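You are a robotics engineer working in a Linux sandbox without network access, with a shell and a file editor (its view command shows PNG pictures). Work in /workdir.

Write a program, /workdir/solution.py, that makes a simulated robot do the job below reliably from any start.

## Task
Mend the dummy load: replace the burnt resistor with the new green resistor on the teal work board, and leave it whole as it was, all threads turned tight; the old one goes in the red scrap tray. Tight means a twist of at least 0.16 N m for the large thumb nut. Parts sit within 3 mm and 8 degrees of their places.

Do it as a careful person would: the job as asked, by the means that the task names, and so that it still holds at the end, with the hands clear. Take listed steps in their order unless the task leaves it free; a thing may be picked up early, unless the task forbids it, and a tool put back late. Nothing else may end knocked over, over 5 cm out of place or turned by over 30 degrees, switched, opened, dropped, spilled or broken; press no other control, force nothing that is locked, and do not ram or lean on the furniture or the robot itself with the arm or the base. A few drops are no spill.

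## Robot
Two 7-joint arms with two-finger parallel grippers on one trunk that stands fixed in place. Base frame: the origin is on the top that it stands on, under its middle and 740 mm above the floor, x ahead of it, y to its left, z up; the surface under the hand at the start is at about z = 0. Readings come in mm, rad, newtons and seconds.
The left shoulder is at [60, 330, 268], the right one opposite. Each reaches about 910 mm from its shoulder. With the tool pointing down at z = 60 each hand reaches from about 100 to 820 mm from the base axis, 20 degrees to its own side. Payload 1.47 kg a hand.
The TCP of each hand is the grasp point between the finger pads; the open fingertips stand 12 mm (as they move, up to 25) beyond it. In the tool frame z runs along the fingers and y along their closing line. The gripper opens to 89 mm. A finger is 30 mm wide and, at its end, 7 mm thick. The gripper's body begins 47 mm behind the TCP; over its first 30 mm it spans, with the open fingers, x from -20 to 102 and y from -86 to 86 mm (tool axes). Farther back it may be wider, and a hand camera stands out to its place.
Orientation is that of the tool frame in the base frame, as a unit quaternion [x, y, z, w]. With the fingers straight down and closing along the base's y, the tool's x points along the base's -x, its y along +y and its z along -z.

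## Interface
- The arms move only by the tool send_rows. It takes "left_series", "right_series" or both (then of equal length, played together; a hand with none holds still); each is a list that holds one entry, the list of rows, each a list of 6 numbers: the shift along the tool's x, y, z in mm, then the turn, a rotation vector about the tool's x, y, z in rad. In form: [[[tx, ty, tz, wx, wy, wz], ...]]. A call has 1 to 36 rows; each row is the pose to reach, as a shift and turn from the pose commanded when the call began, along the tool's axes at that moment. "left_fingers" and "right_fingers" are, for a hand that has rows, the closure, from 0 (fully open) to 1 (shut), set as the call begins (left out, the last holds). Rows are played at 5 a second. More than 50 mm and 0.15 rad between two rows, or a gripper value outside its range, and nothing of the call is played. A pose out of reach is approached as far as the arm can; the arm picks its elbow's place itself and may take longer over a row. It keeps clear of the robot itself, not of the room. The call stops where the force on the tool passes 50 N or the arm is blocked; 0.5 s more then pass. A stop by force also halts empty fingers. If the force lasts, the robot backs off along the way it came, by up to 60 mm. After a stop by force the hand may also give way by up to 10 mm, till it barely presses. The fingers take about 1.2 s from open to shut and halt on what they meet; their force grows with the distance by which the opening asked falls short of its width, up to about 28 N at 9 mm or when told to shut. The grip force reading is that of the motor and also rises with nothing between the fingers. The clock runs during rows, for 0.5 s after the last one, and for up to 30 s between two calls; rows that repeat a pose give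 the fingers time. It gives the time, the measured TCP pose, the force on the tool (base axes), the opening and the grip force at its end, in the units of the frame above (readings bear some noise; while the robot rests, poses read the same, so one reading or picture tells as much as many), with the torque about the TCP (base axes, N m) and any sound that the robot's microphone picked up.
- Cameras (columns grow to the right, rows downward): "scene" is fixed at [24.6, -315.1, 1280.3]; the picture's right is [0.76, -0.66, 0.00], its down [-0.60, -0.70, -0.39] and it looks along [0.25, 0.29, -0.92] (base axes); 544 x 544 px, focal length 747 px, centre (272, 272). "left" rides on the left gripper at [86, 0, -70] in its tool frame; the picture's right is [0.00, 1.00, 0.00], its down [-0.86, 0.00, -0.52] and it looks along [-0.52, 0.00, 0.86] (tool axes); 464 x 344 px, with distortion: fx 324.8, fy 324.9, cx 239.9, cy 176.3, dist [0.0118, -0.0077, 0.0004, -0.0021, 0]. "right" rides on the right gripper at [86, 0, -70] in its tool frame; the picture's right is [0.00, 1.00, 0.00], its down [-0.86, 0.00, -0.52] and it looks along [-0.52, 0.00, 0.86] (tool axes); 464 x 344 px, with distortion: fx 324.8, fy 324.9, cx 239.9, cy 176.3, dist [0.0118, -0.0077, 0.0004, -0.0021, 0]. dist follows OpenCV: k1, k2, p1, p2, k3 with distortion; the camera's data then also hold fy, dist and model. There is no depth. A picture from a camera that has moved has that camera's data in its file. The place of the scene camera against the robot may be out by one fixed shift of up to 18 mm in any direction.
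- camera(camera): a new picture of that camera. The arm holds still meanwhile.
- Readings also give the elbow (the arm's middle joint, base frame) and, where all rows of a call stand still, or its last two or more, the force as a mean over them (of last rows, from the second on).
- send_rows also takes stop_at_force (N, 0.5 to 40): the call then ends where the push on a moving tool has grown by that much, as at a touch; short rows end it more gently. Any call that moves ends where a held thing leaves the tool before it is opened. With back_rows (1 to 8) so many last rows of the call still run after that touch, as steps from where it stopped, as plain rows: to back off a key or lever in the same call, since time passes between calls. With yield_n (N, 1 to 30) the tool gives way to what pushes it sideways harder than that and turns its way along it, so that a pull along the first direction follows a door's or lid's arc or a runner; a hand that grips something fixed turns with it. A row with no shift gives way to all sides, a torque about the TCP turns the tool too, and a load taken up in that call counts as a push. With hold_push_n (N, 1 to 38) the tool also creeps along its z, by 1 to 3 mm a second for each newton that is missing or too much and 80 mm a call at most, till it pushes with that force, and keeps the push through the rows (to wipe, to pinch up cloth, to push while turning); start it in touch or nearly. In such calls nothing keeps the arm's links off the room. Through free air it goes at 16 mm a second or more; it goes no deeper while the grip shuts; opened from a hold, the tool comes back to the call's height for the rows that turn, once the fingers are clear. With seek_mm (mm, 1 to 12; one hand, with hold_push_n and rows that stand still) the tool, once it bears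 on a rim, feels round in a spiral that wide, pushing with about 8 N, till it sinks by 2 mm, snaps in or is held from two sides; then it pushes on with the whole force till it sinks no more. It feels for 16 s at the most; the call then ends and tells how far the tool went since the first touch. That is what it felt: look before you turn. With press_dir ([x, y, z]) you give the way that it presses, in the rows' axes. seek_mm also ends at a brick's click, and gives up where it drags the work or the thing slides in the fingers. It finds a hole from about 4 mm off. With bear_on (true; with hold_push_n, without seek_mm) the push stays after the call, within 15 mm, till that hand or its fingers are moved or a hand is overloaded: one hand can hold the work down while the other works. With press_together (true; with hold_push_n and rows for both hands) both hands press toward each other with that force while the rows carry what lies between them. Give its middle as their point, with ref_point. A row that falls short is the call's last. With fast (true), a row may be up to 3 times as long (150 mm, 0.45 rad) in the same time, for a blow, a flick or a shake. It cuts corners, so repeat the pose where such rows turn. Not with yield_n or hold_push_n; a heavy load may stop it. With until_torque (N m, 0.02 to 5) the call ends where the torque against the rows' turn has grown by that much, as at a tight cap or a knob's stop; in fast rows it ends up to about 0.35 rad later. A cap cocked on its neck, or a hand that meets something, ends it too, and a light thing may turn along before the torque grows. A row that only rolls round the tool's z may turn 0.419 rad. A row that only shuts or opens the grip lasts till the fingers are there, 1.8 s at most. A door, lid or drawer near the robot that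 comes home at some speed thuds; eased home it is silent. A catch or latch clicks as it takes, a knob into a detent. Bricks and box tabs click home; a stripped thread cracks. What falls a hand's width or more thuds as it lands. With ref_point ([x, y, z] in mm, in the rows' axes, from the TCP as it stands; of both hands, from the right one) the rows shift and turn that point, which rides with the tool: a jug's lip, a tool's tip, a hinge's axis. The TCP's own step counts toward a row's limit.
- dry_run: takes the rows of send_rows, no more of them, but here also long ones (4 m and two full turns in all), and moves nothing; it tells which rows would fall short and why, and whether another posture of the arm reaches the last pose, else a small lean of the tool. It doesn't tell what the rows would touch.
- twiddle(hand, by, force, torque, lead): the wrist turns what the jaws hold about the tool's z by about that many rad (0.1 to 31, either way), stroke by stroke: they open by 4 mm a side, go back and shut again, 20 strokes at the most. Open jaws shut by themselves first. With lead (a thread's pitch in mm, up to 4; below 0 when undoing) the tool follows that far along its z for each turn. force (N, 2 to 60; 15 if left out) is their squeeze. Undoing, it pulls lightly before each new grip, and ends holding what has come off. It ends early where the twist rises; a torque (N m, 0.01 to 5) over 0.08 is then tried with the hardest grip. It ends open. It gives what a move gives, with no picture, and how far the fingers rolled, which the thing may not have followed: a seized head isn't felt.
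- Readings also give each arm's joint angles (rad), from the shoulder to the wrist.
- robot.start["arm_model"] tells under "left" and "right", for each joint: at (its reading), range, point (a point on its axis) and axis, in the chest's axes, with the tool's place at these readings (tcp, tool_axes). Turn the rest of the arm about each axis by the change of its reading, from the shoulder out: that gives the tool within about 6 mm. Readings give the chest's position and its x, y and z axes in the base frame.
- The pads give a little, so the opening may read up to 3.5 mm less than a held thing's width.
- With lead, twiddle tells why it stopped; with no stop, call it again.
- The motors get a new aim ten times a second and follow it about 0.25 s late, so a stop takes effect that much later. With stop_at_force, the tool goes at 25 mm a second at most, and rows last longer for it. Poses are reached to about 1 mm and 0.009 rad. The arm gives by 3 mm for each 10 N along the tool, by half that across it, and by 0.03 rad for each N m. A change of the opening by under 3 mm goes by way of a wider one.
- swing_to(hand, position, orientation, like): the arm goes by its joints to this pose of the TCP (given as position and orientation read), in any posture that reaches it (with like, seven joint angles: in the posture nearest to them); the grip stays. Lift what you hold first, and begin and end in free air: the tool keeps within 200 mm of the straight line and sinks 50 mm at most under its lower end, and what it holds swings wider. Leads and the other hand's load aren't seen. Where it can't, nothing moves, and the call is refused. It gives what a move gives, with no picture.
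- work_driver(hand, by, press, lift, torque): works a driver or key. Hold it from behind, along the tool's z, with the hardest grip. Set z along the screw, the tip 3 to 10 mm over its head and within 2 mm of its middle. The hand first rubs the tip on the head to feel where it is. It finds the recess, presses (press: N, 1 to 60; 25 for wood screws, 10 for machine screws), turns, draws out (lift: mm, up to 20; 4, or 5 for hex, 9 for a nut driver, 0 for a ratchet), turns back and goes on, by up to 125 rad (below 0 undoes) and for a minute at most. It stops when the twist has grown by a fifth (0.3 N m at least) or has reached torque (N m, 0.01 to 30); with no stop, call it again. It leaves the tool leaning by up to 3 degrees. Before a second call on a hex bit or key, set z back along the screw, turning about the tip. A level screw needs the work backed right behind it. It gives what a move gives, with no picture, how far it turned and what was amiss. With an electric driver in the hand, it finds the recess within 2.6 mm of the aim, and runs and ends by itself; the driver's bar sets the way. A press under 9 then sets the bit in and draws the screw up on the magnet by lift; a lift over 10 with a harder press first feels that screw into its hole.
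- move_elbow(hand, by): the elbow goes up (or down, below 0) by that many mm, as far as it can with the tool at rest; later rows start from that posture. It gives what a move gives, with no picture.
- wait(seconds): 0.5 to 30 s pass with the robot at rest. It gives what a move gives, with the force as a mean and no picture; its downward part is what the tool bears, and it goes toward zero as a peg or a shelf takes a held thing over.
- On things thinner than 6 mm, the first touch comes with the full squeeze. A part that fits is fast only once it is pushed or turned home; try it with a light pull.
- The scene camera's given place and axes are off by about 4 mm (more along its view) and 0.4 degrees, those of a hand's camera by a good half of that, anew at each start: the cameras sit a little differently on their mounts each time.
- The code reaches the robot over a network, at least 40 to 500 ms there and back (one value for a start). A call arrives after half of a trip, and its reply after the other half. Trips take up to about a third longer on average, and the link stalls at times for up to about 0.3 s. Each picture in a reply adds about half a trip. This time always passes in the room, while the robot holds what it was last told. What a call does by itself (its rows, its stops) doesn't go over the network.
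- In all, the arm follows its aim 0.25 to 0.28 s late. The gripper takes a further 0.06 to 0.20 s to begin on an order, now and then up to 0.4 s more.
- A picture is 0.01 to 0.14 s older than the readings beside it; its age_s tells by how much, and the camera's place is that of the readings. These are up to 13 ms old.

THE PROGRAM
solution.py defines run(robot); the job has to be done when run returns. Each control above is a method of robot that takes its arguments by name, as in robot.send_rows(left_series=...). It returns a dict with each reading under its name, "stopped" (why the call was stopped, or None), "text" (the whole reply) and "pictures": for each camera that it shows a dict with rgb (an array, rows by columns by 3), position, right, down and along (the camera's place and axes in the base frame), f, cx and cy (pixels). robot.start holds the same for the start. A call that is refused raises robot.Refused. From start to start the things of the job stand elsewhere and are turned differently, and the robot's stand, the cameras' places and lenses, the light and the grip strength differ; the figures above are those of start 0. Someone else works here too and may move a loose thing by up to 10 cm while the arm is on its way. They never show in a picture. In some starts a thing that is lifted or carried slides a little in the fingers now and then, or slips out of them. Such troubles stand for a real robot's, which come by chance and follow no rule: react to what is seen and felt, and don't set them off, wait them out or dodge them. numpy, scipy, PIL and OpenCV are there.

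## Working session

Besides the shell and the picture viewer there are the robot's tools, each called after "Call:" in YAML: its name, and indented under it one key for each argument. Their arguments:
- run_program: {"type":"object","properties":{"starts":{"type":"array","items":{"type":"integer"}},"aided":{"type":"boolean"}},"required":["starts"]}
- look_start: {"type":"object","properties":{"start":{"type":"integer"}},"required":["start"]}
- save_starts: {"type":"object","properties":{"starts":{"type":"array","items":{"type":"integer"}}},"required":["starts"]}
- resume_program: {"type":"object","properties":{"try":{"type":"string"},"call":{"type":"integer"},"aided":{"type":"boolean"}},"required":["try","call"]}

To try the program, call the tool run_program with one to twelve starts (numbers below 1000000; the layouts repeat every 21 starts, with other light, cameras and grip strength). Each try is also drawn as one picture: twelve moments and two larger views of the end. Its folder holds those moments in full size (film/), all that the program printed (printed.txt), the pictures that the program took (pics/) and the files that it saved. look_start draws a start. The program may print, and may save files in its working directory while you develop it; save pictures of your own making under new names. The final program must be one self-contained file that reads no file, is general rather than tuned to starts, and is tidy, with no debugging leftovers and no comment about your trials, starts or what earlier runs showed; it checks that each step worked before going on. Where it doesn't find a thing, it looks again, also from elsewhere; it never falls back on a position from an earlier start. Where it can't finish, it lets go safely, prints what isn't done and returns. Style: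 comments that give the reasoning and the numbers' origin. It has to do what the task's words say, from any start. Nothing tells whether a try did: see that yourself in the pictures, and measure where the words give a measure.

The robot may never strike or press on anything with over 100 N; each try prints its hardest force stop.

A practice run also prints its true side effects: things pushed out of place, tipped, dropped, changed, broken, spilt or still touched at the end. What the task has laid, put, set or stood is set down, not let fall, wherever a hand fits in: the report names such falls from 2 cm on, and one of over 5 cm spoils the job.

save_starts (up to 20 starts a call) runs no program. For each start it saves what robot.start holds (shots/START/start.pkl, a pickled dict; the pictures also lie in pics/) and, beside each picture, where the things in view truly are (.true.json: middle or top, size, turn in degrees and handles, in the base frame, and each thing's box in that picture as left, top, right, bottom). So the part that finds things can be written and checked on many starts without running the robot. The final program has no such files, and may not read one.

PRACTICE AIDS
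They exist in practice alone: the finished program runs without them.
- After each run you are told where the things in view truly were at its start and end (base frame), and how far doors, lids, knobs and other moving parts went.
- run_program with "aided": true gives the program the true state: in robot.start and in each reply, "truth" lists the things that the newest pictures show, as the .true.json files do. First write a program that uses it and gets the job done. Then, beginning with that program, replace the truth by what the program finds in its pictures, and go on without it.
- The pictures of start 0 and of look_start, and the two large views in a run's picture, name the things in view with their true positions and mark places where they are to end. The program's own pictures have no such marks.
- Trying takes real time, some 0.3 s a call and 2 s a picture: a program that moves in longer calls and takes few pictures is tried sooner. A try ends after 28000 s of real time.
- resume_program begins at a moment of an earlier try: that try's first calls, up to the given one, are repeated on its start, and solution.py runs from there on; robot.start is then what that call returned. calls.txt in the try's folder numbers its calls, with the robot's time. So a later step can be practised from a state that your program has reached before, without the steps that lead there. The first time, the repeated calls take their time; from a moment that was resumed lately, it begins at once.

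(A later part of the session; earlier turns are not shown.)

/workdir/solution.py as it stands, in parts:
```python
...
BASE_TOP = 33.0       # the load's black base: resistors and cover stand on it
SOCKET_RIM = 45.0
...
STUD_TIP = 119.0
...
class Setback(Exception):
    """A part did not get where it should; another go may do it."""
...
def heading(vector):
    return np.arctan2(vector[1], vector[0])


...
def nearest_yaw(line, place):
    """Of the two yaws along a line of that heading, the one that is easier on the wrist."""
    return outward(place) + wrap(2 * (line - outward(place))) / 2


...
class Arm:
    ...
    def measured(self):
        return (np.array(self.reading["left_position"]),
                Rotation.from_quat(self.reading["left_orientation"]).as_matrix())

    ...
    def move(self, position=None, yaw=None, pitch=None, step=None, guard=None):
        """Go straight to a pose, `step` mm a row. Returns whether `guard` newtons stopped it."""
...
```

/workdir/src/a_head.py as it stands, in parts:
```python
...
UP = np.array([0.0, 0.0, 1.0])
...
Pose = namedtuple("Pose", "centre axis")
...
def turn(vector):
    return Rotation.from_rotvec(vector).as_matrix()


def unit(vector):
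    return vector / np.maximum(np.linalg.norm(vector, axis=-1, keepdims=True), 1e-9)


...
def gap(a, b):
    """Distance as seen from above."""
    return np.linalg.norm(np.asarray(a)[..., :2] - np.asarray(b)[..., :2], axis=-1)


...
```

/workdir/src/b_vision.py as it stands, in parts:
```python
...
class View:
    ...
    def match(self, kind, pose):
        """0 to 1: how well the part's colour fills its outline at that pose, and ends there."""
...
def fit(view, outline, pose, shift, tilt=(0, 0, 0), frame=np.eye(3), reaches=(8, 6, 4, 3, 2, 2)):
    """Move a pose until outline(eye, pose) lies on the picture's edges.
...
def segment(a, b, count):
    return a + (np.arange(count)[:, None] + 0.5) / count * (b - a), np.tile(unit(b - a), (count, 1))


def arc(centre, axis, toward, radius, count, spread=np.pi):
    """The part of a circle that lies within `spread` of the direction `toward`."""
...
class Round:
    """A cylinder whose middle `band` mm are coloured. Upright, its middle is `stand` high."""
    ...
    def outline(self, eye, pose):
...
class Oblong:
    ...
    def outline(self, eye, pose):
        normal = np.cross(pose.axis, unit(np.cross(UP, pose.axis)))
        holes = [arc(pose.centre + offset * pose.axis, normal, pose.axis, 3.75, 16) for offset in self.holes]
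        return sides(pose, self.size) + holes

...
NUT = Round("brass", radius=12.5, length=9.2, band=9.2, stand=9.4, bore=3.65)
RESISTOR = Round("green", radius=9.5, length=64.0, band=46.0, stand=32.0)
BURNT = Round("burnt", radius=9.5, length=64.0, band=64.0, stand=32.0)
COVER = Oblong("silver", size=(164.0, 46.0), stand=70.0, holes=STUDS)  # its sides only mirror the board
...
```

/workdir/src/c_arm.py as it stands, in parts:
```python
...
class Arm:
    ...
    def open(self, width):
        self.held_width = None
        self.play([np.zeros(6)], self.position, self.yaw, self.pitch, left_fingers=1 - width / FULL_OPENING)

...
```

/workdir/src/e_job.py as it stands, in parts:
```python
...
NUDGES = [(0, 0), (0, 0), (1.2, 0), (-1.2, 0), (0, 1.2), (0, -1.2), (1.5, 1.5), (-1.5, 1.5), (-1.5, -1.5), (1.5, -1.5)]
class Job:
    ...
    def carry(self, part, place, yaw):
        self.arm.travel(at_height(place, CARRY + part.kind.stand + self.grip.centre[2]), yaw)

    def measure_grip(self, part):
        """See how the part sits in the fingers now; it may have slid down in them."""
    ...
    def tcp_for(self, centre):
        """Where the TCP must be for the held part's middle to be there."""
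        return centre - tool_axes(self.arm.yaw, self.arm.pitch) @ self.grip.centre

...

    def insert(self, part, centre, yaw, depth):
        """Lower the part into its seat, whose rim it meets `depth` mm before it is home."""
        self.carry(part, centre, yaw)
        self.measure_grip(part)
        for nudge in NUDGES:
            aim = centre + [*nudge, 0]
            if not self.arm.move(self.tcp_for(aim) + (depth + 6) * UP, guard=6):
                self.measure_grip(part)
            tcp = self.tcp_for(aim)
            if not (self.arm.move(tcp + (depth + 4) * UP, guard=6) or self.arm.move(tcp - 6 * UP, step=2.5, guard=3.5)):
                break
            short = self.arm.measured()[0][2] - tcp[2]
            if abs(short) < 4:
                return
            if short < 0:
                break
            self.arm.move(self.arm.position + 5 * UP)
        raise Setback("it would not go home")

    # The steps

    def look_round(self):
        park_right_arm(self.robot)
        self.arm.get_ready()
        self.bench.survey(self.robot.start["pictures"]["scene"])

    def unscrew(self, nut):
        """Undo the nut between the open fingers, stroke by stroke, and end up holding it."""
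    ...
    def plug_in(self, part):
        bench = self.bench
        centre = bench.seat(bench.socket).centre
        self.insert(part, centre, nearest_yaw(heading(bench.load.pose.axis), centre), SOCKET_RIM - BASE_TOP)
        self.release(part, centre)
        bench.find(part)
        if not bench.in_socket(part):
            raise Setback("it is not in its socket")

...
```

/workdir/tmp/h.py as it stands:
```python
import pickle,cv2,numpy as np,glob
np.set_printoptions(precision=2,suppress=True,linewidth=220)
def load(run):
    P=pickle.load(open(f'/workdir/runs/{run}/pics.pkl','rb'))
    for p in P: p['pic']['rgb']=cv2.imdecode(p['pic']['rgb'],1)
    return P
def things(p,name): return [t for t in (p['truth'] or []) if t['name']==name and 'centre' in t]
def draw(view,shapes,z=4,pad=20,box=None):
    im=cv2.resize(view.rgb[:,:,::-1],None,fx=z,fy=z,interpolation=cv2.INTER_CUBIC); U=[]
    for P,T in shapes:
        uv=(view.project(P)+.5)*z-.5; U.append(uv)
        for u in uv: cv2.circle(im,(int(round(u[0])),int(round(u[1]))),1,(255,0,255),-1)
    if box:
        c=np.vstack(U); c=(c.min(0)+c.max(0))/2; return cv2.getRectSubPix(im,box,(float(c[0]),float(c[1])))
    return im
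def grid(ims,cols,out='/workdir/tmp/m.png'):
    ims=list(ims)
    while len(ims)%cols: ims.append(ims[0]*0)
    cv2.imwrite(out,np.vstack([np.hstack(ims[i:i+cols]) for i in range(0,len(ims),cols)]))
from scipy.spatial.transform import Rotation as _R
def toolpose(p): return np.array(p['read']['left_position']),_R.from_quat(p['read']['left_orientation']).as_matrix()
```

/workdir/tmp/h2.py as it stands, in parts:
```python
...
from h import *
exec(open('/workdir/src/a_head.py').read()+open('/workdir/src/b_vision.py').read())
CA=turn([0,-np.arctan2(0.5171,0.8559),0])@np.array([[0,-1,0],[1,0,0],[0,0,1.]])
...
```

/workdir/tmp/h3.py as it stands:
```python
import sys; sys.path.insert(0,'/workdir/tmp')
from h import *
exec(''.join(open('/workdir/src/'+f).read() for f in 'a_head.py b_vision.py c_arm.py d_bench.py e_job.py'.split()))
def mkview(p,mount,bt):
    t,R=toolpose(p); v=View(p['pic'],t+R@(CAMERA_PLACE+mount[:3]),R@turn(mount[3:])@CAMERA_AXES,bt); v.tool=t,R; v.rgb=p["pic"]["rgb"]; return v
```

```bash
cd /workdir; sed -n 242,270p runs/010_start10/log.txt | cut -c1-260; cat > tmp/t20.py <<'E'
from h3 import *
run='010_start10'
P=load(run); mount,bt,ch=pickle.load(open(f'/workdir/runs/{run}/state.pkl','rb'))
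ims=[]
for i,p in enumerate(P):
    if 'measure_grip' in p['tag']:
        v=mkview(p,mount,bt); t,R=v.tool
        T=min(things(p,'green resistor'),key=lambda a:np.linalg.norm(np.array(a['centre'])-(t+34*R[:,2])))
        pose=Pose(np.array(T['centre'],float),UP)
        print(i,t,R.T@(pose.centre-t),T.get('tilt'),v.match(RESISTOR,pose))
        ims.append(draw(v,RESISTOR.outline(v.eye,pose),z=3,box=(400,520)))
grid(ims[:4]+ims[5:8]+ims[-1:],4)
E
python tmp/t20.py
```

```text
#193 t361.1 send_rows {} p [313.8  38.  214.4] yaw 0 q7 0.7 F [ 0.6 -0.3  0. ] Tz -0.02 w 41.4 
PIC 30 scrap_burnt>find>confirm
  cand dummy load [('0.71/0.81', [314.0, 36.2, 33.0], [-0.0, -1.0, 0.0]), ('0.71/0.81', [314.0, 36.2, 33.0], [0.0, 1.0, 0.0])] err [  0.    8.2 -31. ] tilt 0
#195 t362.4 send_rows {} p [313.8  37.8 214.4] yaw 0 q7 0.7 F [ 0.2 -0.9  0.4] Tz -0.02 w 41.4 
#196 t363.2 send_rows {'left_fingers': 0.54} p [313.8  37.9 214.4] yaw 0 q7 0.7 F [-0.1 -0.5  0.1] Tz -0.05 w 41.4 
#197 t365.3 send_rows {} p [223.7  97.5 215.1] yaw -32 q7 0.1 F [0.6 0.1 0. ] Tz -0.02 w 41.4 
PIC 31 pick_up>reach_for>find>confirm
  cand new resistor [('0.71/0.77', [224.0, 97.1, 41.0], [0.0, 0.0, 1.0]), ('0.71/0.77', [224.0, 97.1, 41.0], [0.0, 0.0, 1.0])] err [-0.   0.1  0. ] tilt 0
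#199 t366.6 send_rows {} p [223.9  97.4 215.1] yaw -32 q7 0.1 F [-0.4 -0.2  0.5] Tz -0.01 w 41.4 
#200 t371.6 send_rows {'stop_at_force': 6} p [224.1  97.7 110.8] yaw -33 q7 0.1 F [0.6 0.2 0.7] Tz 0.0 w 41.4 
PIC 32 pick_up>reach_for>stays
  cand new resistor [('0.89/0.80', [223.6, 97.5, 41.0], [0.0, 0.0, 1.0]), ('0.89/0.79', [223.6, 97.5, 41.0], [0.0, 0.0, 1.0]), ('0.51/0.09', [225.6, 97.6, 18.5], [-0.81, 0.58, 0.0])] err [-0.4  0.5  0. ] tilt 0
#202 t374.1 send_rows {'stop_at_force': 6} p [223.6  98.   75.1] yaw -33 q7 0.1 F [0.7 0.5 0. ] Tz 0.01 w 41.4 
PIC 33 pick_up>reach_for>stays
  cand new resistor [('0.89/0.64', [223.5, 97.4, 41.0], [0.0, 0.0, 1.0]), ('0.89/0.63', [223.5, 97.4, 41.0], [0.0, 0.0, 1.0]), ('0.73/0.18', [216.6, 100.9, 18.5], [-0.89, 0.45, 0.0])] err [-0.5  0.4  0. ] tilt 0
== t374 reach_for new resistor
#204 t375.9 send_rows {'left_fingers': 1.0} p [223.7  97.8  75.4] yaw -33 q7 0.1 F [0.2 0.1 0. ] Tz -0.01 w 20.0 
#205 t377.7 send_rows {'stop_at_force': 15} p [224.   98.  100.4] yaw -33 q7 0.1 F [-0.2  0.   0. ] Tz -0.03 w 20.0 
#206 t379.6 send_rows {} p [223.6  97.5 215.1] yaw -33 q7 0.1 F [ 0.3  0.2 -0.4] Tz -0.01 w 20.0 
#207 t380.6 send_rows {} p [223.7  97.2 215.8] yaw -33 q7 0.1 F [0.1 0.2 0.3] Tz -0.02 w 20.0 
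== t381 pick_up new resistor
#208 t383.2 send_rows {} p [314.2  13.  217.2] yaw -90 q7 -0.7 F [0.  0.1 0.4] Tz 0.02 w 20.0 
PIC 34 plug_in>insert>measure_grip
  grip [ 0.2  0.  34.3] err [ 0.2  0.7 -0.1] tilt 0
#210 t388.3 send_rows {'stop_at_force': 6} p [312.5  12.  116.2] yaw -90 q7 -0.7 F [ 0.1  0.3 -0.7] Tz 0.03 w 20.0 
PIC 35 plug_in>insert>measure_grip
  !! measure_grip Setback('it sits askew in the fingers')
  !! insert Setback('it sits askew in the fingers')
  spot new resistor [227.2 -49.   41. ] -0
34 [314.2  13.  217.2] [ 0.95  0.25 34.2 ] 0 0.8578980099502488
35 [312.5  12.  116.2] [ 0.95 -0.45 34.2 ] 0 0.41711568938193344
41 [314.5  12.2 216.7] [ 1.2  0.4 35.7] 0 0.8426013195098964
42 [312.2  12.5 116.9] [ 1.5   0.11 34.9 ] 0 0.4472329472329472
43 [314.   12.  118.3] [ 0.95 -0.15 35.3 ] 0 0.4596513879922531
49 [313.5  12.5 215.9] [ 0.55 -0.55 34.9 ] 1 0.8769182586908864
50 [312.6  12.7 116.8] [ 0.75 -0.45 33.8 ] 1 0.4790551181102362
51 [313.6  11.5 118.3] [ 0.5 -0.5 34.3] 1 0.4911616161616162
52 [314.7  10.8 118.7] [ 0.8 -0.4 33.7] 0 0.48288736776602365
53 [312.7  10.9 119.3] [ 0.95 -0.35 34.3 ] 0 0.4772007599746675
54 [313.5  11.4 119.6] [ 0.45 -0.55 34.6 ] 0 0.48968581402729294
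55 [314.    9.3 118.2] [ 0.35 -0.05 34.2 ] 0 0.4616828276509227
56 [315.5  12.6 118.3] [ 0.65  0.45 34.3 ] 0 0.45482483097725873
57 [312.1  12.8 119.5] [ 0.85  0.05 34.5 ] 0 0.467384420519316
58 [311.9   9.2 118.8] [ 0.2 -0.1 34.8] 0 0.44426598136845485
59 [315.1   9.8 117.8] [ 0.85  0.05 34.8 ] 0 0.4367888748419722
65 [314.8  12.9 216.5] [ 0.85 -0.24 34.5 ] 0 0.8977309044423138
66 [313.8  12.3 116. ] [ 1.25 -0.25 35.  ] 0 0.46690231362467866
72 [312.8  11.8 215.7] [-0.2 -0.2 34.7] 1 0.9134241245136187
73 [313.8  11.9 116.8] [-0.1 -0.2 34.8] 1 0.46048
```

View /workdir/tmp/m.png

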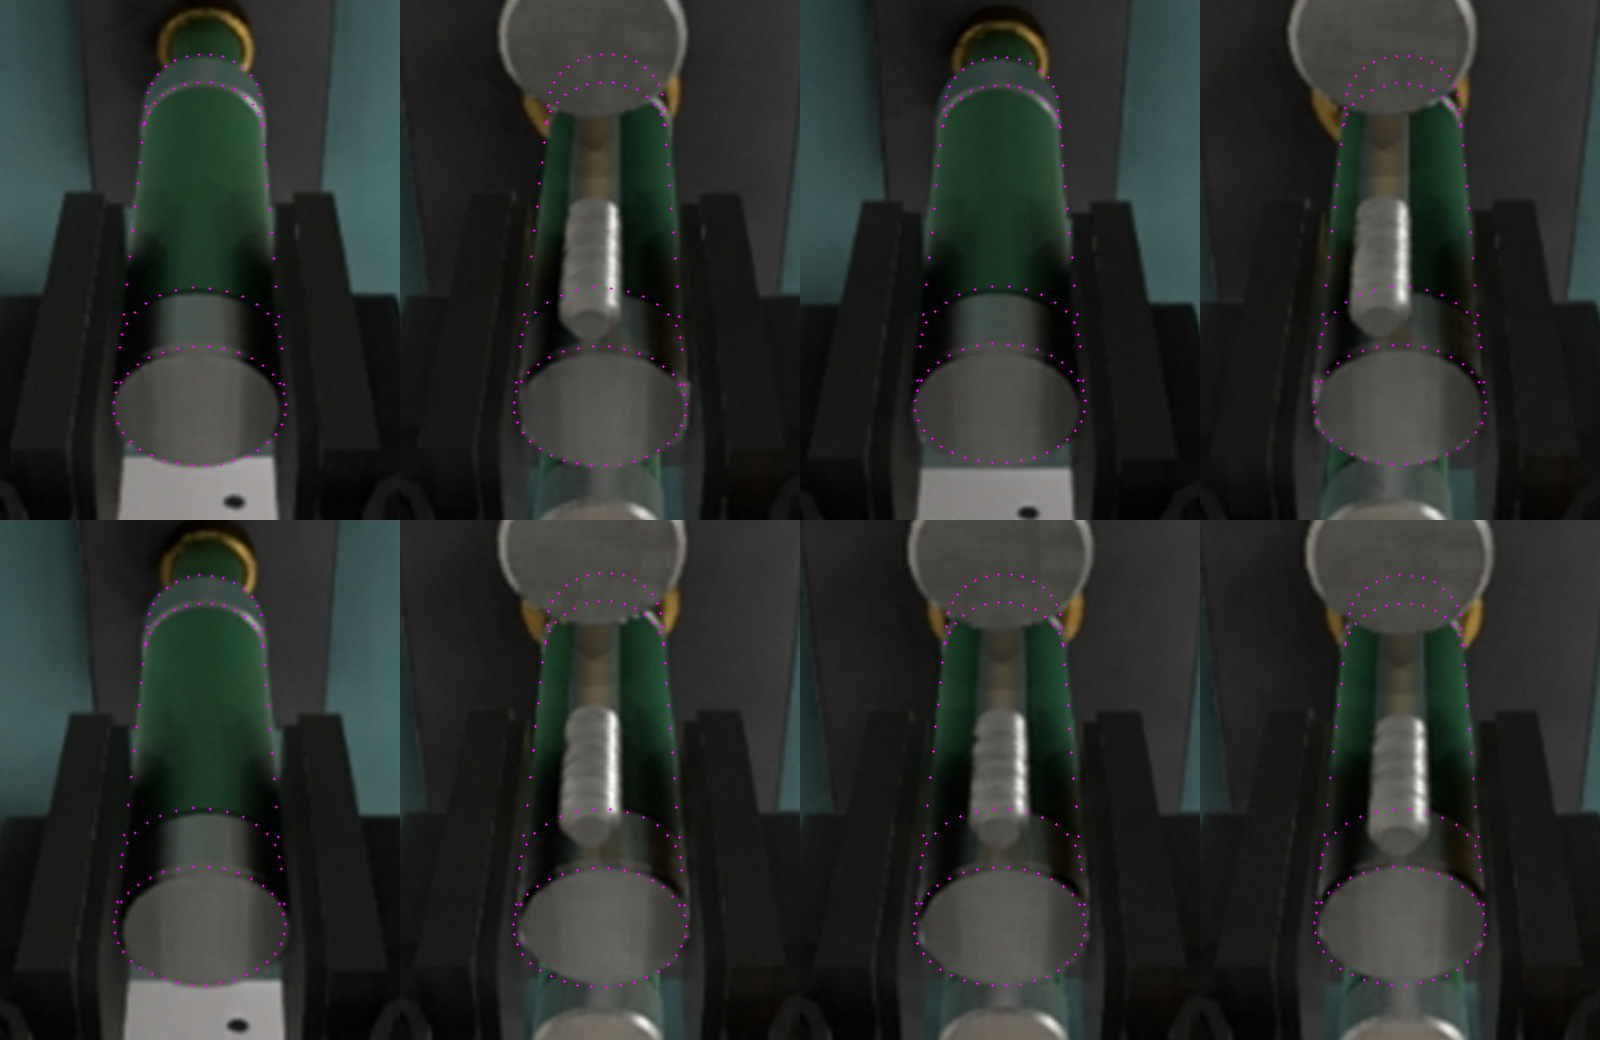

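```bash
cd /workdir; cat > tmp/t21.py <<'E'
from h3 import *
data=[]
for run in ('010_start10','010_start0','010_start8'):
    P=load(run); mount,bt,ch=pickle.load(open(f'/workdir/runs/{run}/state.pkl','rb'))
    for i,p in enumerate(P):
        t,R=toolpose(p)
        G=things(p,'green resistor')
        if not G: continue
        T=min(G,key=lambda a:gap(a['centre'],t)); c=np.array(T['centre'],float)
        if gap(c,t)>4 or R[2,2]>-0.99: continue
        if 'measure_grip' in p['tag'] and t[2]>200: kind='hand'
        elif 'stays' in p['tag'] and c[2]<45: kind='low' if t[2]<90 else 'mid'
        else: continue
        data.append((kind,mkview(p,mount,bt),c))
print(len(data))
class R2(Round):
    def outline(self, eye, pose):
        toward = eye - pose.centre
        axis = pose.axis if toward @ pose.axis > 0 else -pose.axis
        aside = toward - axis * (toward @ axis)
        spread = np.arccos(min(0.99, self.radius / np.linalg.norm(aside + 1e-6)))  # of the side in view
        near, far = pose.centre + axis * self.length / 2, pose.centre - axis * self.length / 2
        lines = [arc(near, axis, aside, self.rt, 36), arc(far, axis, aside, self.radius, 14, spread)]
        for sign in (-1, 1):
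            flank = turn(sign * spread * axis) @ unit(aside) * self.radius
            lines.append(segment(far + flank, near + flank, max(2, int(self.length / 5))))
            if self.band < self.length:
                lines.append(arc(pose.centre + sign * self.band / 2 * axis, axis, aside, self.radius, 14, spread))
        return lines
for r,rt,band in [(9.5,9.5,46),(9.3,9.3,46),(9.2,9.2,46),(9.0,9.0,46),(9.5,9.0,46),(9.3,9.0,46),(9.3,9.3,47),(9.3,9.3,45)]:
    K=R2('green',r,64.,band,32.); K.rt=rt; out={}
    for kind,v,c in data:
        t,R=v.tool
        if kind=='hand': pose,s=fit(v,K.outline,Pose(c+[.5,-.5,1],UP),(1,1,3),(0,0,1),R,(6,4,3,2,2))
        else: pose,s=fit(v,K.outline,Pose(c+[.5,-.5,0],UP),(4,4,0),(0,0,3))
        out.setdefault(kind,[]).append(np.r_[R.T@(pose.centre-c),s])
    print(r,rt,band,*[f'{k} {np.mean(a,0)} sd {np.std(a,0)[0]:.2f} min {np.min(a,0)[3]:.2f}' for k,a in out.items()])
E
python tmp/t21.py
```

```text
21
9.5 9.5 46 mid [-0.63 -0.21  0.    0.76] sd 0.18 min 0.72 low [-0.83 -0.2   0.    0.7 ] sd 0.20 min 0.62 hand [ 0.28 -0.22 -1.04  0.6 ] sd 0.24 min 0.54
9.3 9.3 46 mid [-0.46 -0.23  0.    0.75] sd 0.19 min 0.72 low [-0.63 -0.15  0.    0.74] sd 0.20 min 0.69 hand [ 0.23 -0.22 -0.7   0.67] sd 0.28 min 0.60
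9.2 9.2 46 mid [-0.38 -0.21  0.    0.72] sd 0.18 min 0.69 low [-0.53 -0.16  0.    0.7 ] sd 0.20 min 0.57 hand [ 0.37 -0.2  -0.76  0.65] sd 0.27 min 0.60
9.0 9.0 46 mid [-0.14 -0.17  0.    0.56] sd 0.21 min 0.50 low [-0.3  -0.15  0.    0.57] sd 0.19 min 0.46 hand [ 0.97 -0.2  -1.23  0.63] sd 0.21 min 0.57
9.5 9.0 46 mid [-0.57 -0.22  0.    0.71] sd 0.22 min 0.64 low [-0.63 -0.21  0.    0.76] sd 0.18 min 0.65 hand [ 0.2  -0.23 -0.74  0.68] sd 0.30 min 0.64
9.3 9.0 46 mid [-0.37 -0.19  0.    0.67] sd 0.19 min 0.64 low [-0.47 -0.21  0.    0.71] sd 0.18 min 0.52 hand [ 0.55 -0.23 -0.98  0.69] sd 0.22 min 0.64
9.3 9.3 47 mid [-0.09 -0.23  0.    0.65] sd 0.59 min 0.58 low [-0.67 -0.16  0.    0.67] sd 0.19 min 0.62 hand [ 0.25 -0.2  -0.58  0.62] sd 0.28 min 0.56
9.3 9.3 45 mid [-0.46 -0.23  0.    0.75] sd 0.19 min 0.72 low [-0.69 -0.13  0.    0.71] sd 0.23 min 0.66 hand [ 0.73 -0.19 -1.33  0.6 ] sd 0.31 min 0.56
```

```bash
cd /workdir; cat > tmp/t22.py <<'E'
import json,glob,numpy as np
for s in range(20):
    T={}
    for f in glob.glob(f'/workdir/shots/{s}/pics/*scene*.true.json')+glob.glob(f'/workdir/shots/{s}/*scene*.true.json'):
        d=json.load(open(f)); d=d['things'] if isinstance(d,dict) and 'things' in d else d
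        for t in d: T.setdefault(t['name'],[]).append(t)
    if s==0: print(T.keys()); print(T['dummy load base'])
    g=lambda n:[(np.round(t.get('centre',t.get('top',[0]*3))[:2]).tolist(),t.get('turn')) for t in T.get(n,[])]
    print(s,g('dummy load base'),g('red scrap tray'),g('green resistor'))
E
python tmp/t22.py
```

```text
dict_keys(['green resistor', 'vented cover', 'large thumb nut', 'red scrap tray', 'dummy load base', 'teal work board', 'green t-shirt', 'dummy load leaflet'])
[{'name': 'dummy load base', 'centre': [364.0, 78.0, 64.0], 'size': [196.0, 76.0, 110.0], 'yaw': -90.0, 'tilt': 0, 'foot_top_z': [9.0, 119.0], 'box': [221, 230, 317, 320]}]
0 [([364.0, 78.0], None)] [([439.0, -119.0], None), ([439.0, -119.0], None)] [([233.0, -31.0], None)]
1 [([364.0, 28.0], None)] [([397.0, -171.0], None), ([397.0, -171.0], None)] [([223.0, -65.0], None)]
2 [([364.0, 128.0], None)] [([397.0, -49.0], None), ([397.0, -49.0], None)] [([271.0, 153.0], None)]
3 [([364.0, 128.0], None)] [([401.0, -61.0], None), ([401.0, -61.0], None)] [([404.0, 270.0], None)]
4 [([364.0, 28.0], None)] [([219.0, -124.0], None), ([219.0, -124.0], None)] [([263.0, 20.0], None)]
5 [([364.0, 28.0], None)] [([241.0, 8.0], None), ([241.0, 8.0], None)] [([236.0, -196.0], None)]
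6 [([364.0, 28.0], None)] [([439.0, -169.0], None), ([439.0, -169.0], None)] [([328.0, -224.0], None)]
7 [([364.0, -22.0], None)] [([217.0, -215.0], None), ([217.0, -215.0], None)] [([447.0, -40.0], None)]
8 [([364.0, 28.0], None)] [([221.0, -134.0], None), ([221.0, -134.0], None)] [([275.0, 130.0], None)]
9 [([364.0, 28.0], None)] [([229.0, -161.0], None), ([229.0, -161.0], None)] [([433.0, 95.0], None)]
10 [([314.0, 28.0], None)] [([223.0, -205.0], None), ([223.0, -205.0], None)] [([224.0, 97.0], None)]
11 [([314.0, 28.0], None)] [([326.0, -180.0], None), ([326.0, -180.0], None)] [([351.0, 163.0], None)]
12 [([364.0, 128.0], None)] [([439.0, -69.0], None), ([439.0, -69.0], None)] [([445.0, 147.0], None)]
13 [([364.0, 78.0], None)] [([439.0, -119.0], None), ([439.0, -119.0], None)] [([272.0, 107.0], None)]
14 [([364.0, 128.0], None)] [([354.0, -120.0], None), ([354.0, -120.0], None)] [([226.0, 44.0], None)]
15 [([314.0, 28.0], None)] [([337.0, -181.0], None), ([337.0, -181.0], None)] [([365.0, 166.0], None)]
16 [([364.0, 128.0], None)] [([210.0, -13.0], None), ([209.0, -13.0], None)] [([305.0, -136.0], None)]
17 [([364.0, 28.0], None)] [([363.0, -203.0], None), ([363.0, -203.0], None)] [([243.0, 52.0], None)]
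18 [([364.0, 128.0], None)] [([439.0, -69.0], None), ([439.0, -69.0], None)] [([361.0, -45.0], None)]
19 [([364.0, 28.0], None)] [([244.0, -52.0], None), ([244.0, -52.0], None)] [([245.0, 41.0], None)]
```

```bash
cd /workdir; python - <<'E'
import re
p='src/b_vision.py'; s=open(p).read()
s=s.replace('RESISTOR = Round("green", radius=9.5,','RESISTOR = Round("green", radius=9.3,').replace('BURNT = Round("burnt", radius=9.5,','BURNT = Round("burnt", radius=9.3,')
open(p,'w').write(s)
p='src/e_job.py'; s=open(p).read()
a=s.index('    def insert(self'); b=s.index('    # The steps')
s=s[:a]+'''    def insert(self, part, centre, yaw, depth, in_view=0.0):
        """Lower the part into its seat, whose rim it meets `depth` mm before it is home.

        From `in_view` mm over home upward, nothing stands between it and the camera.
        """
        arm = self.arm
        self.carry(part, centre, yaw)
        self.measure_grip(part)
        for nudge in NUDGES:
            aim = centre + [*nudge, 0]
            arm.move(self.tcp_for(aim) + (max(depth, in_view) + 6) * UP, guard=6)
            self.measure_grip(part)
            tcp = self.tcp_for(aim)
            if not (arm.move(tcp + (depth + 4) * UP, guard=6) or arm.move(tcp - 6 * UP, step=2.5, guard=3.5)):
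                break
            short = arm.measured()[0][2] - tcp[2]
            if abs(short) < 4:
                return
            if short < 0:
                break
            arm.move(arm.position + 5 * UP)
        raise Setback("it would not go home")

'''+s[b:]
s=s.replace('''        self.insert(part, centre, nearest_yaw(heading(bench.load.pose.axis), centre), SOCKET_RIM - BASE_TOP)
''','''        yaw = nearest_yaw(heading(bench.load.pose.axis), centre)
        self.insert(part, centre, yaw, SOCKET_RIM - BASE_TOP, in_view=STUD_TIP - BASE_TOP)
''')
open(p,'w').write(s)
E
cat build.sh; ./build.sh src/z_dev.py 2>&1 || true; tail -3 solution.py
```

```text
#!/bin/bash
# build.sh [extra files in src]
cd /workdir/src; cat a_head.py b_vision.py c_arm.py d_bench.py e_job.py "$@" > ../solution.py; python3 -c "
import ast;ast.parse(open('/workdir/solution.py').read())" && wc -l ../solution.py
cat: src/z_dev.py: No such file or directory
1255 ../solution.py
    else:
        print("The dummy load is mended, and the burnt resistor is in the scrap tray.")
    job.stand_clear()
```

```bash
cd /workdir; ./build.sh z_dev.py
```

```text
1325 ../solution.py
```

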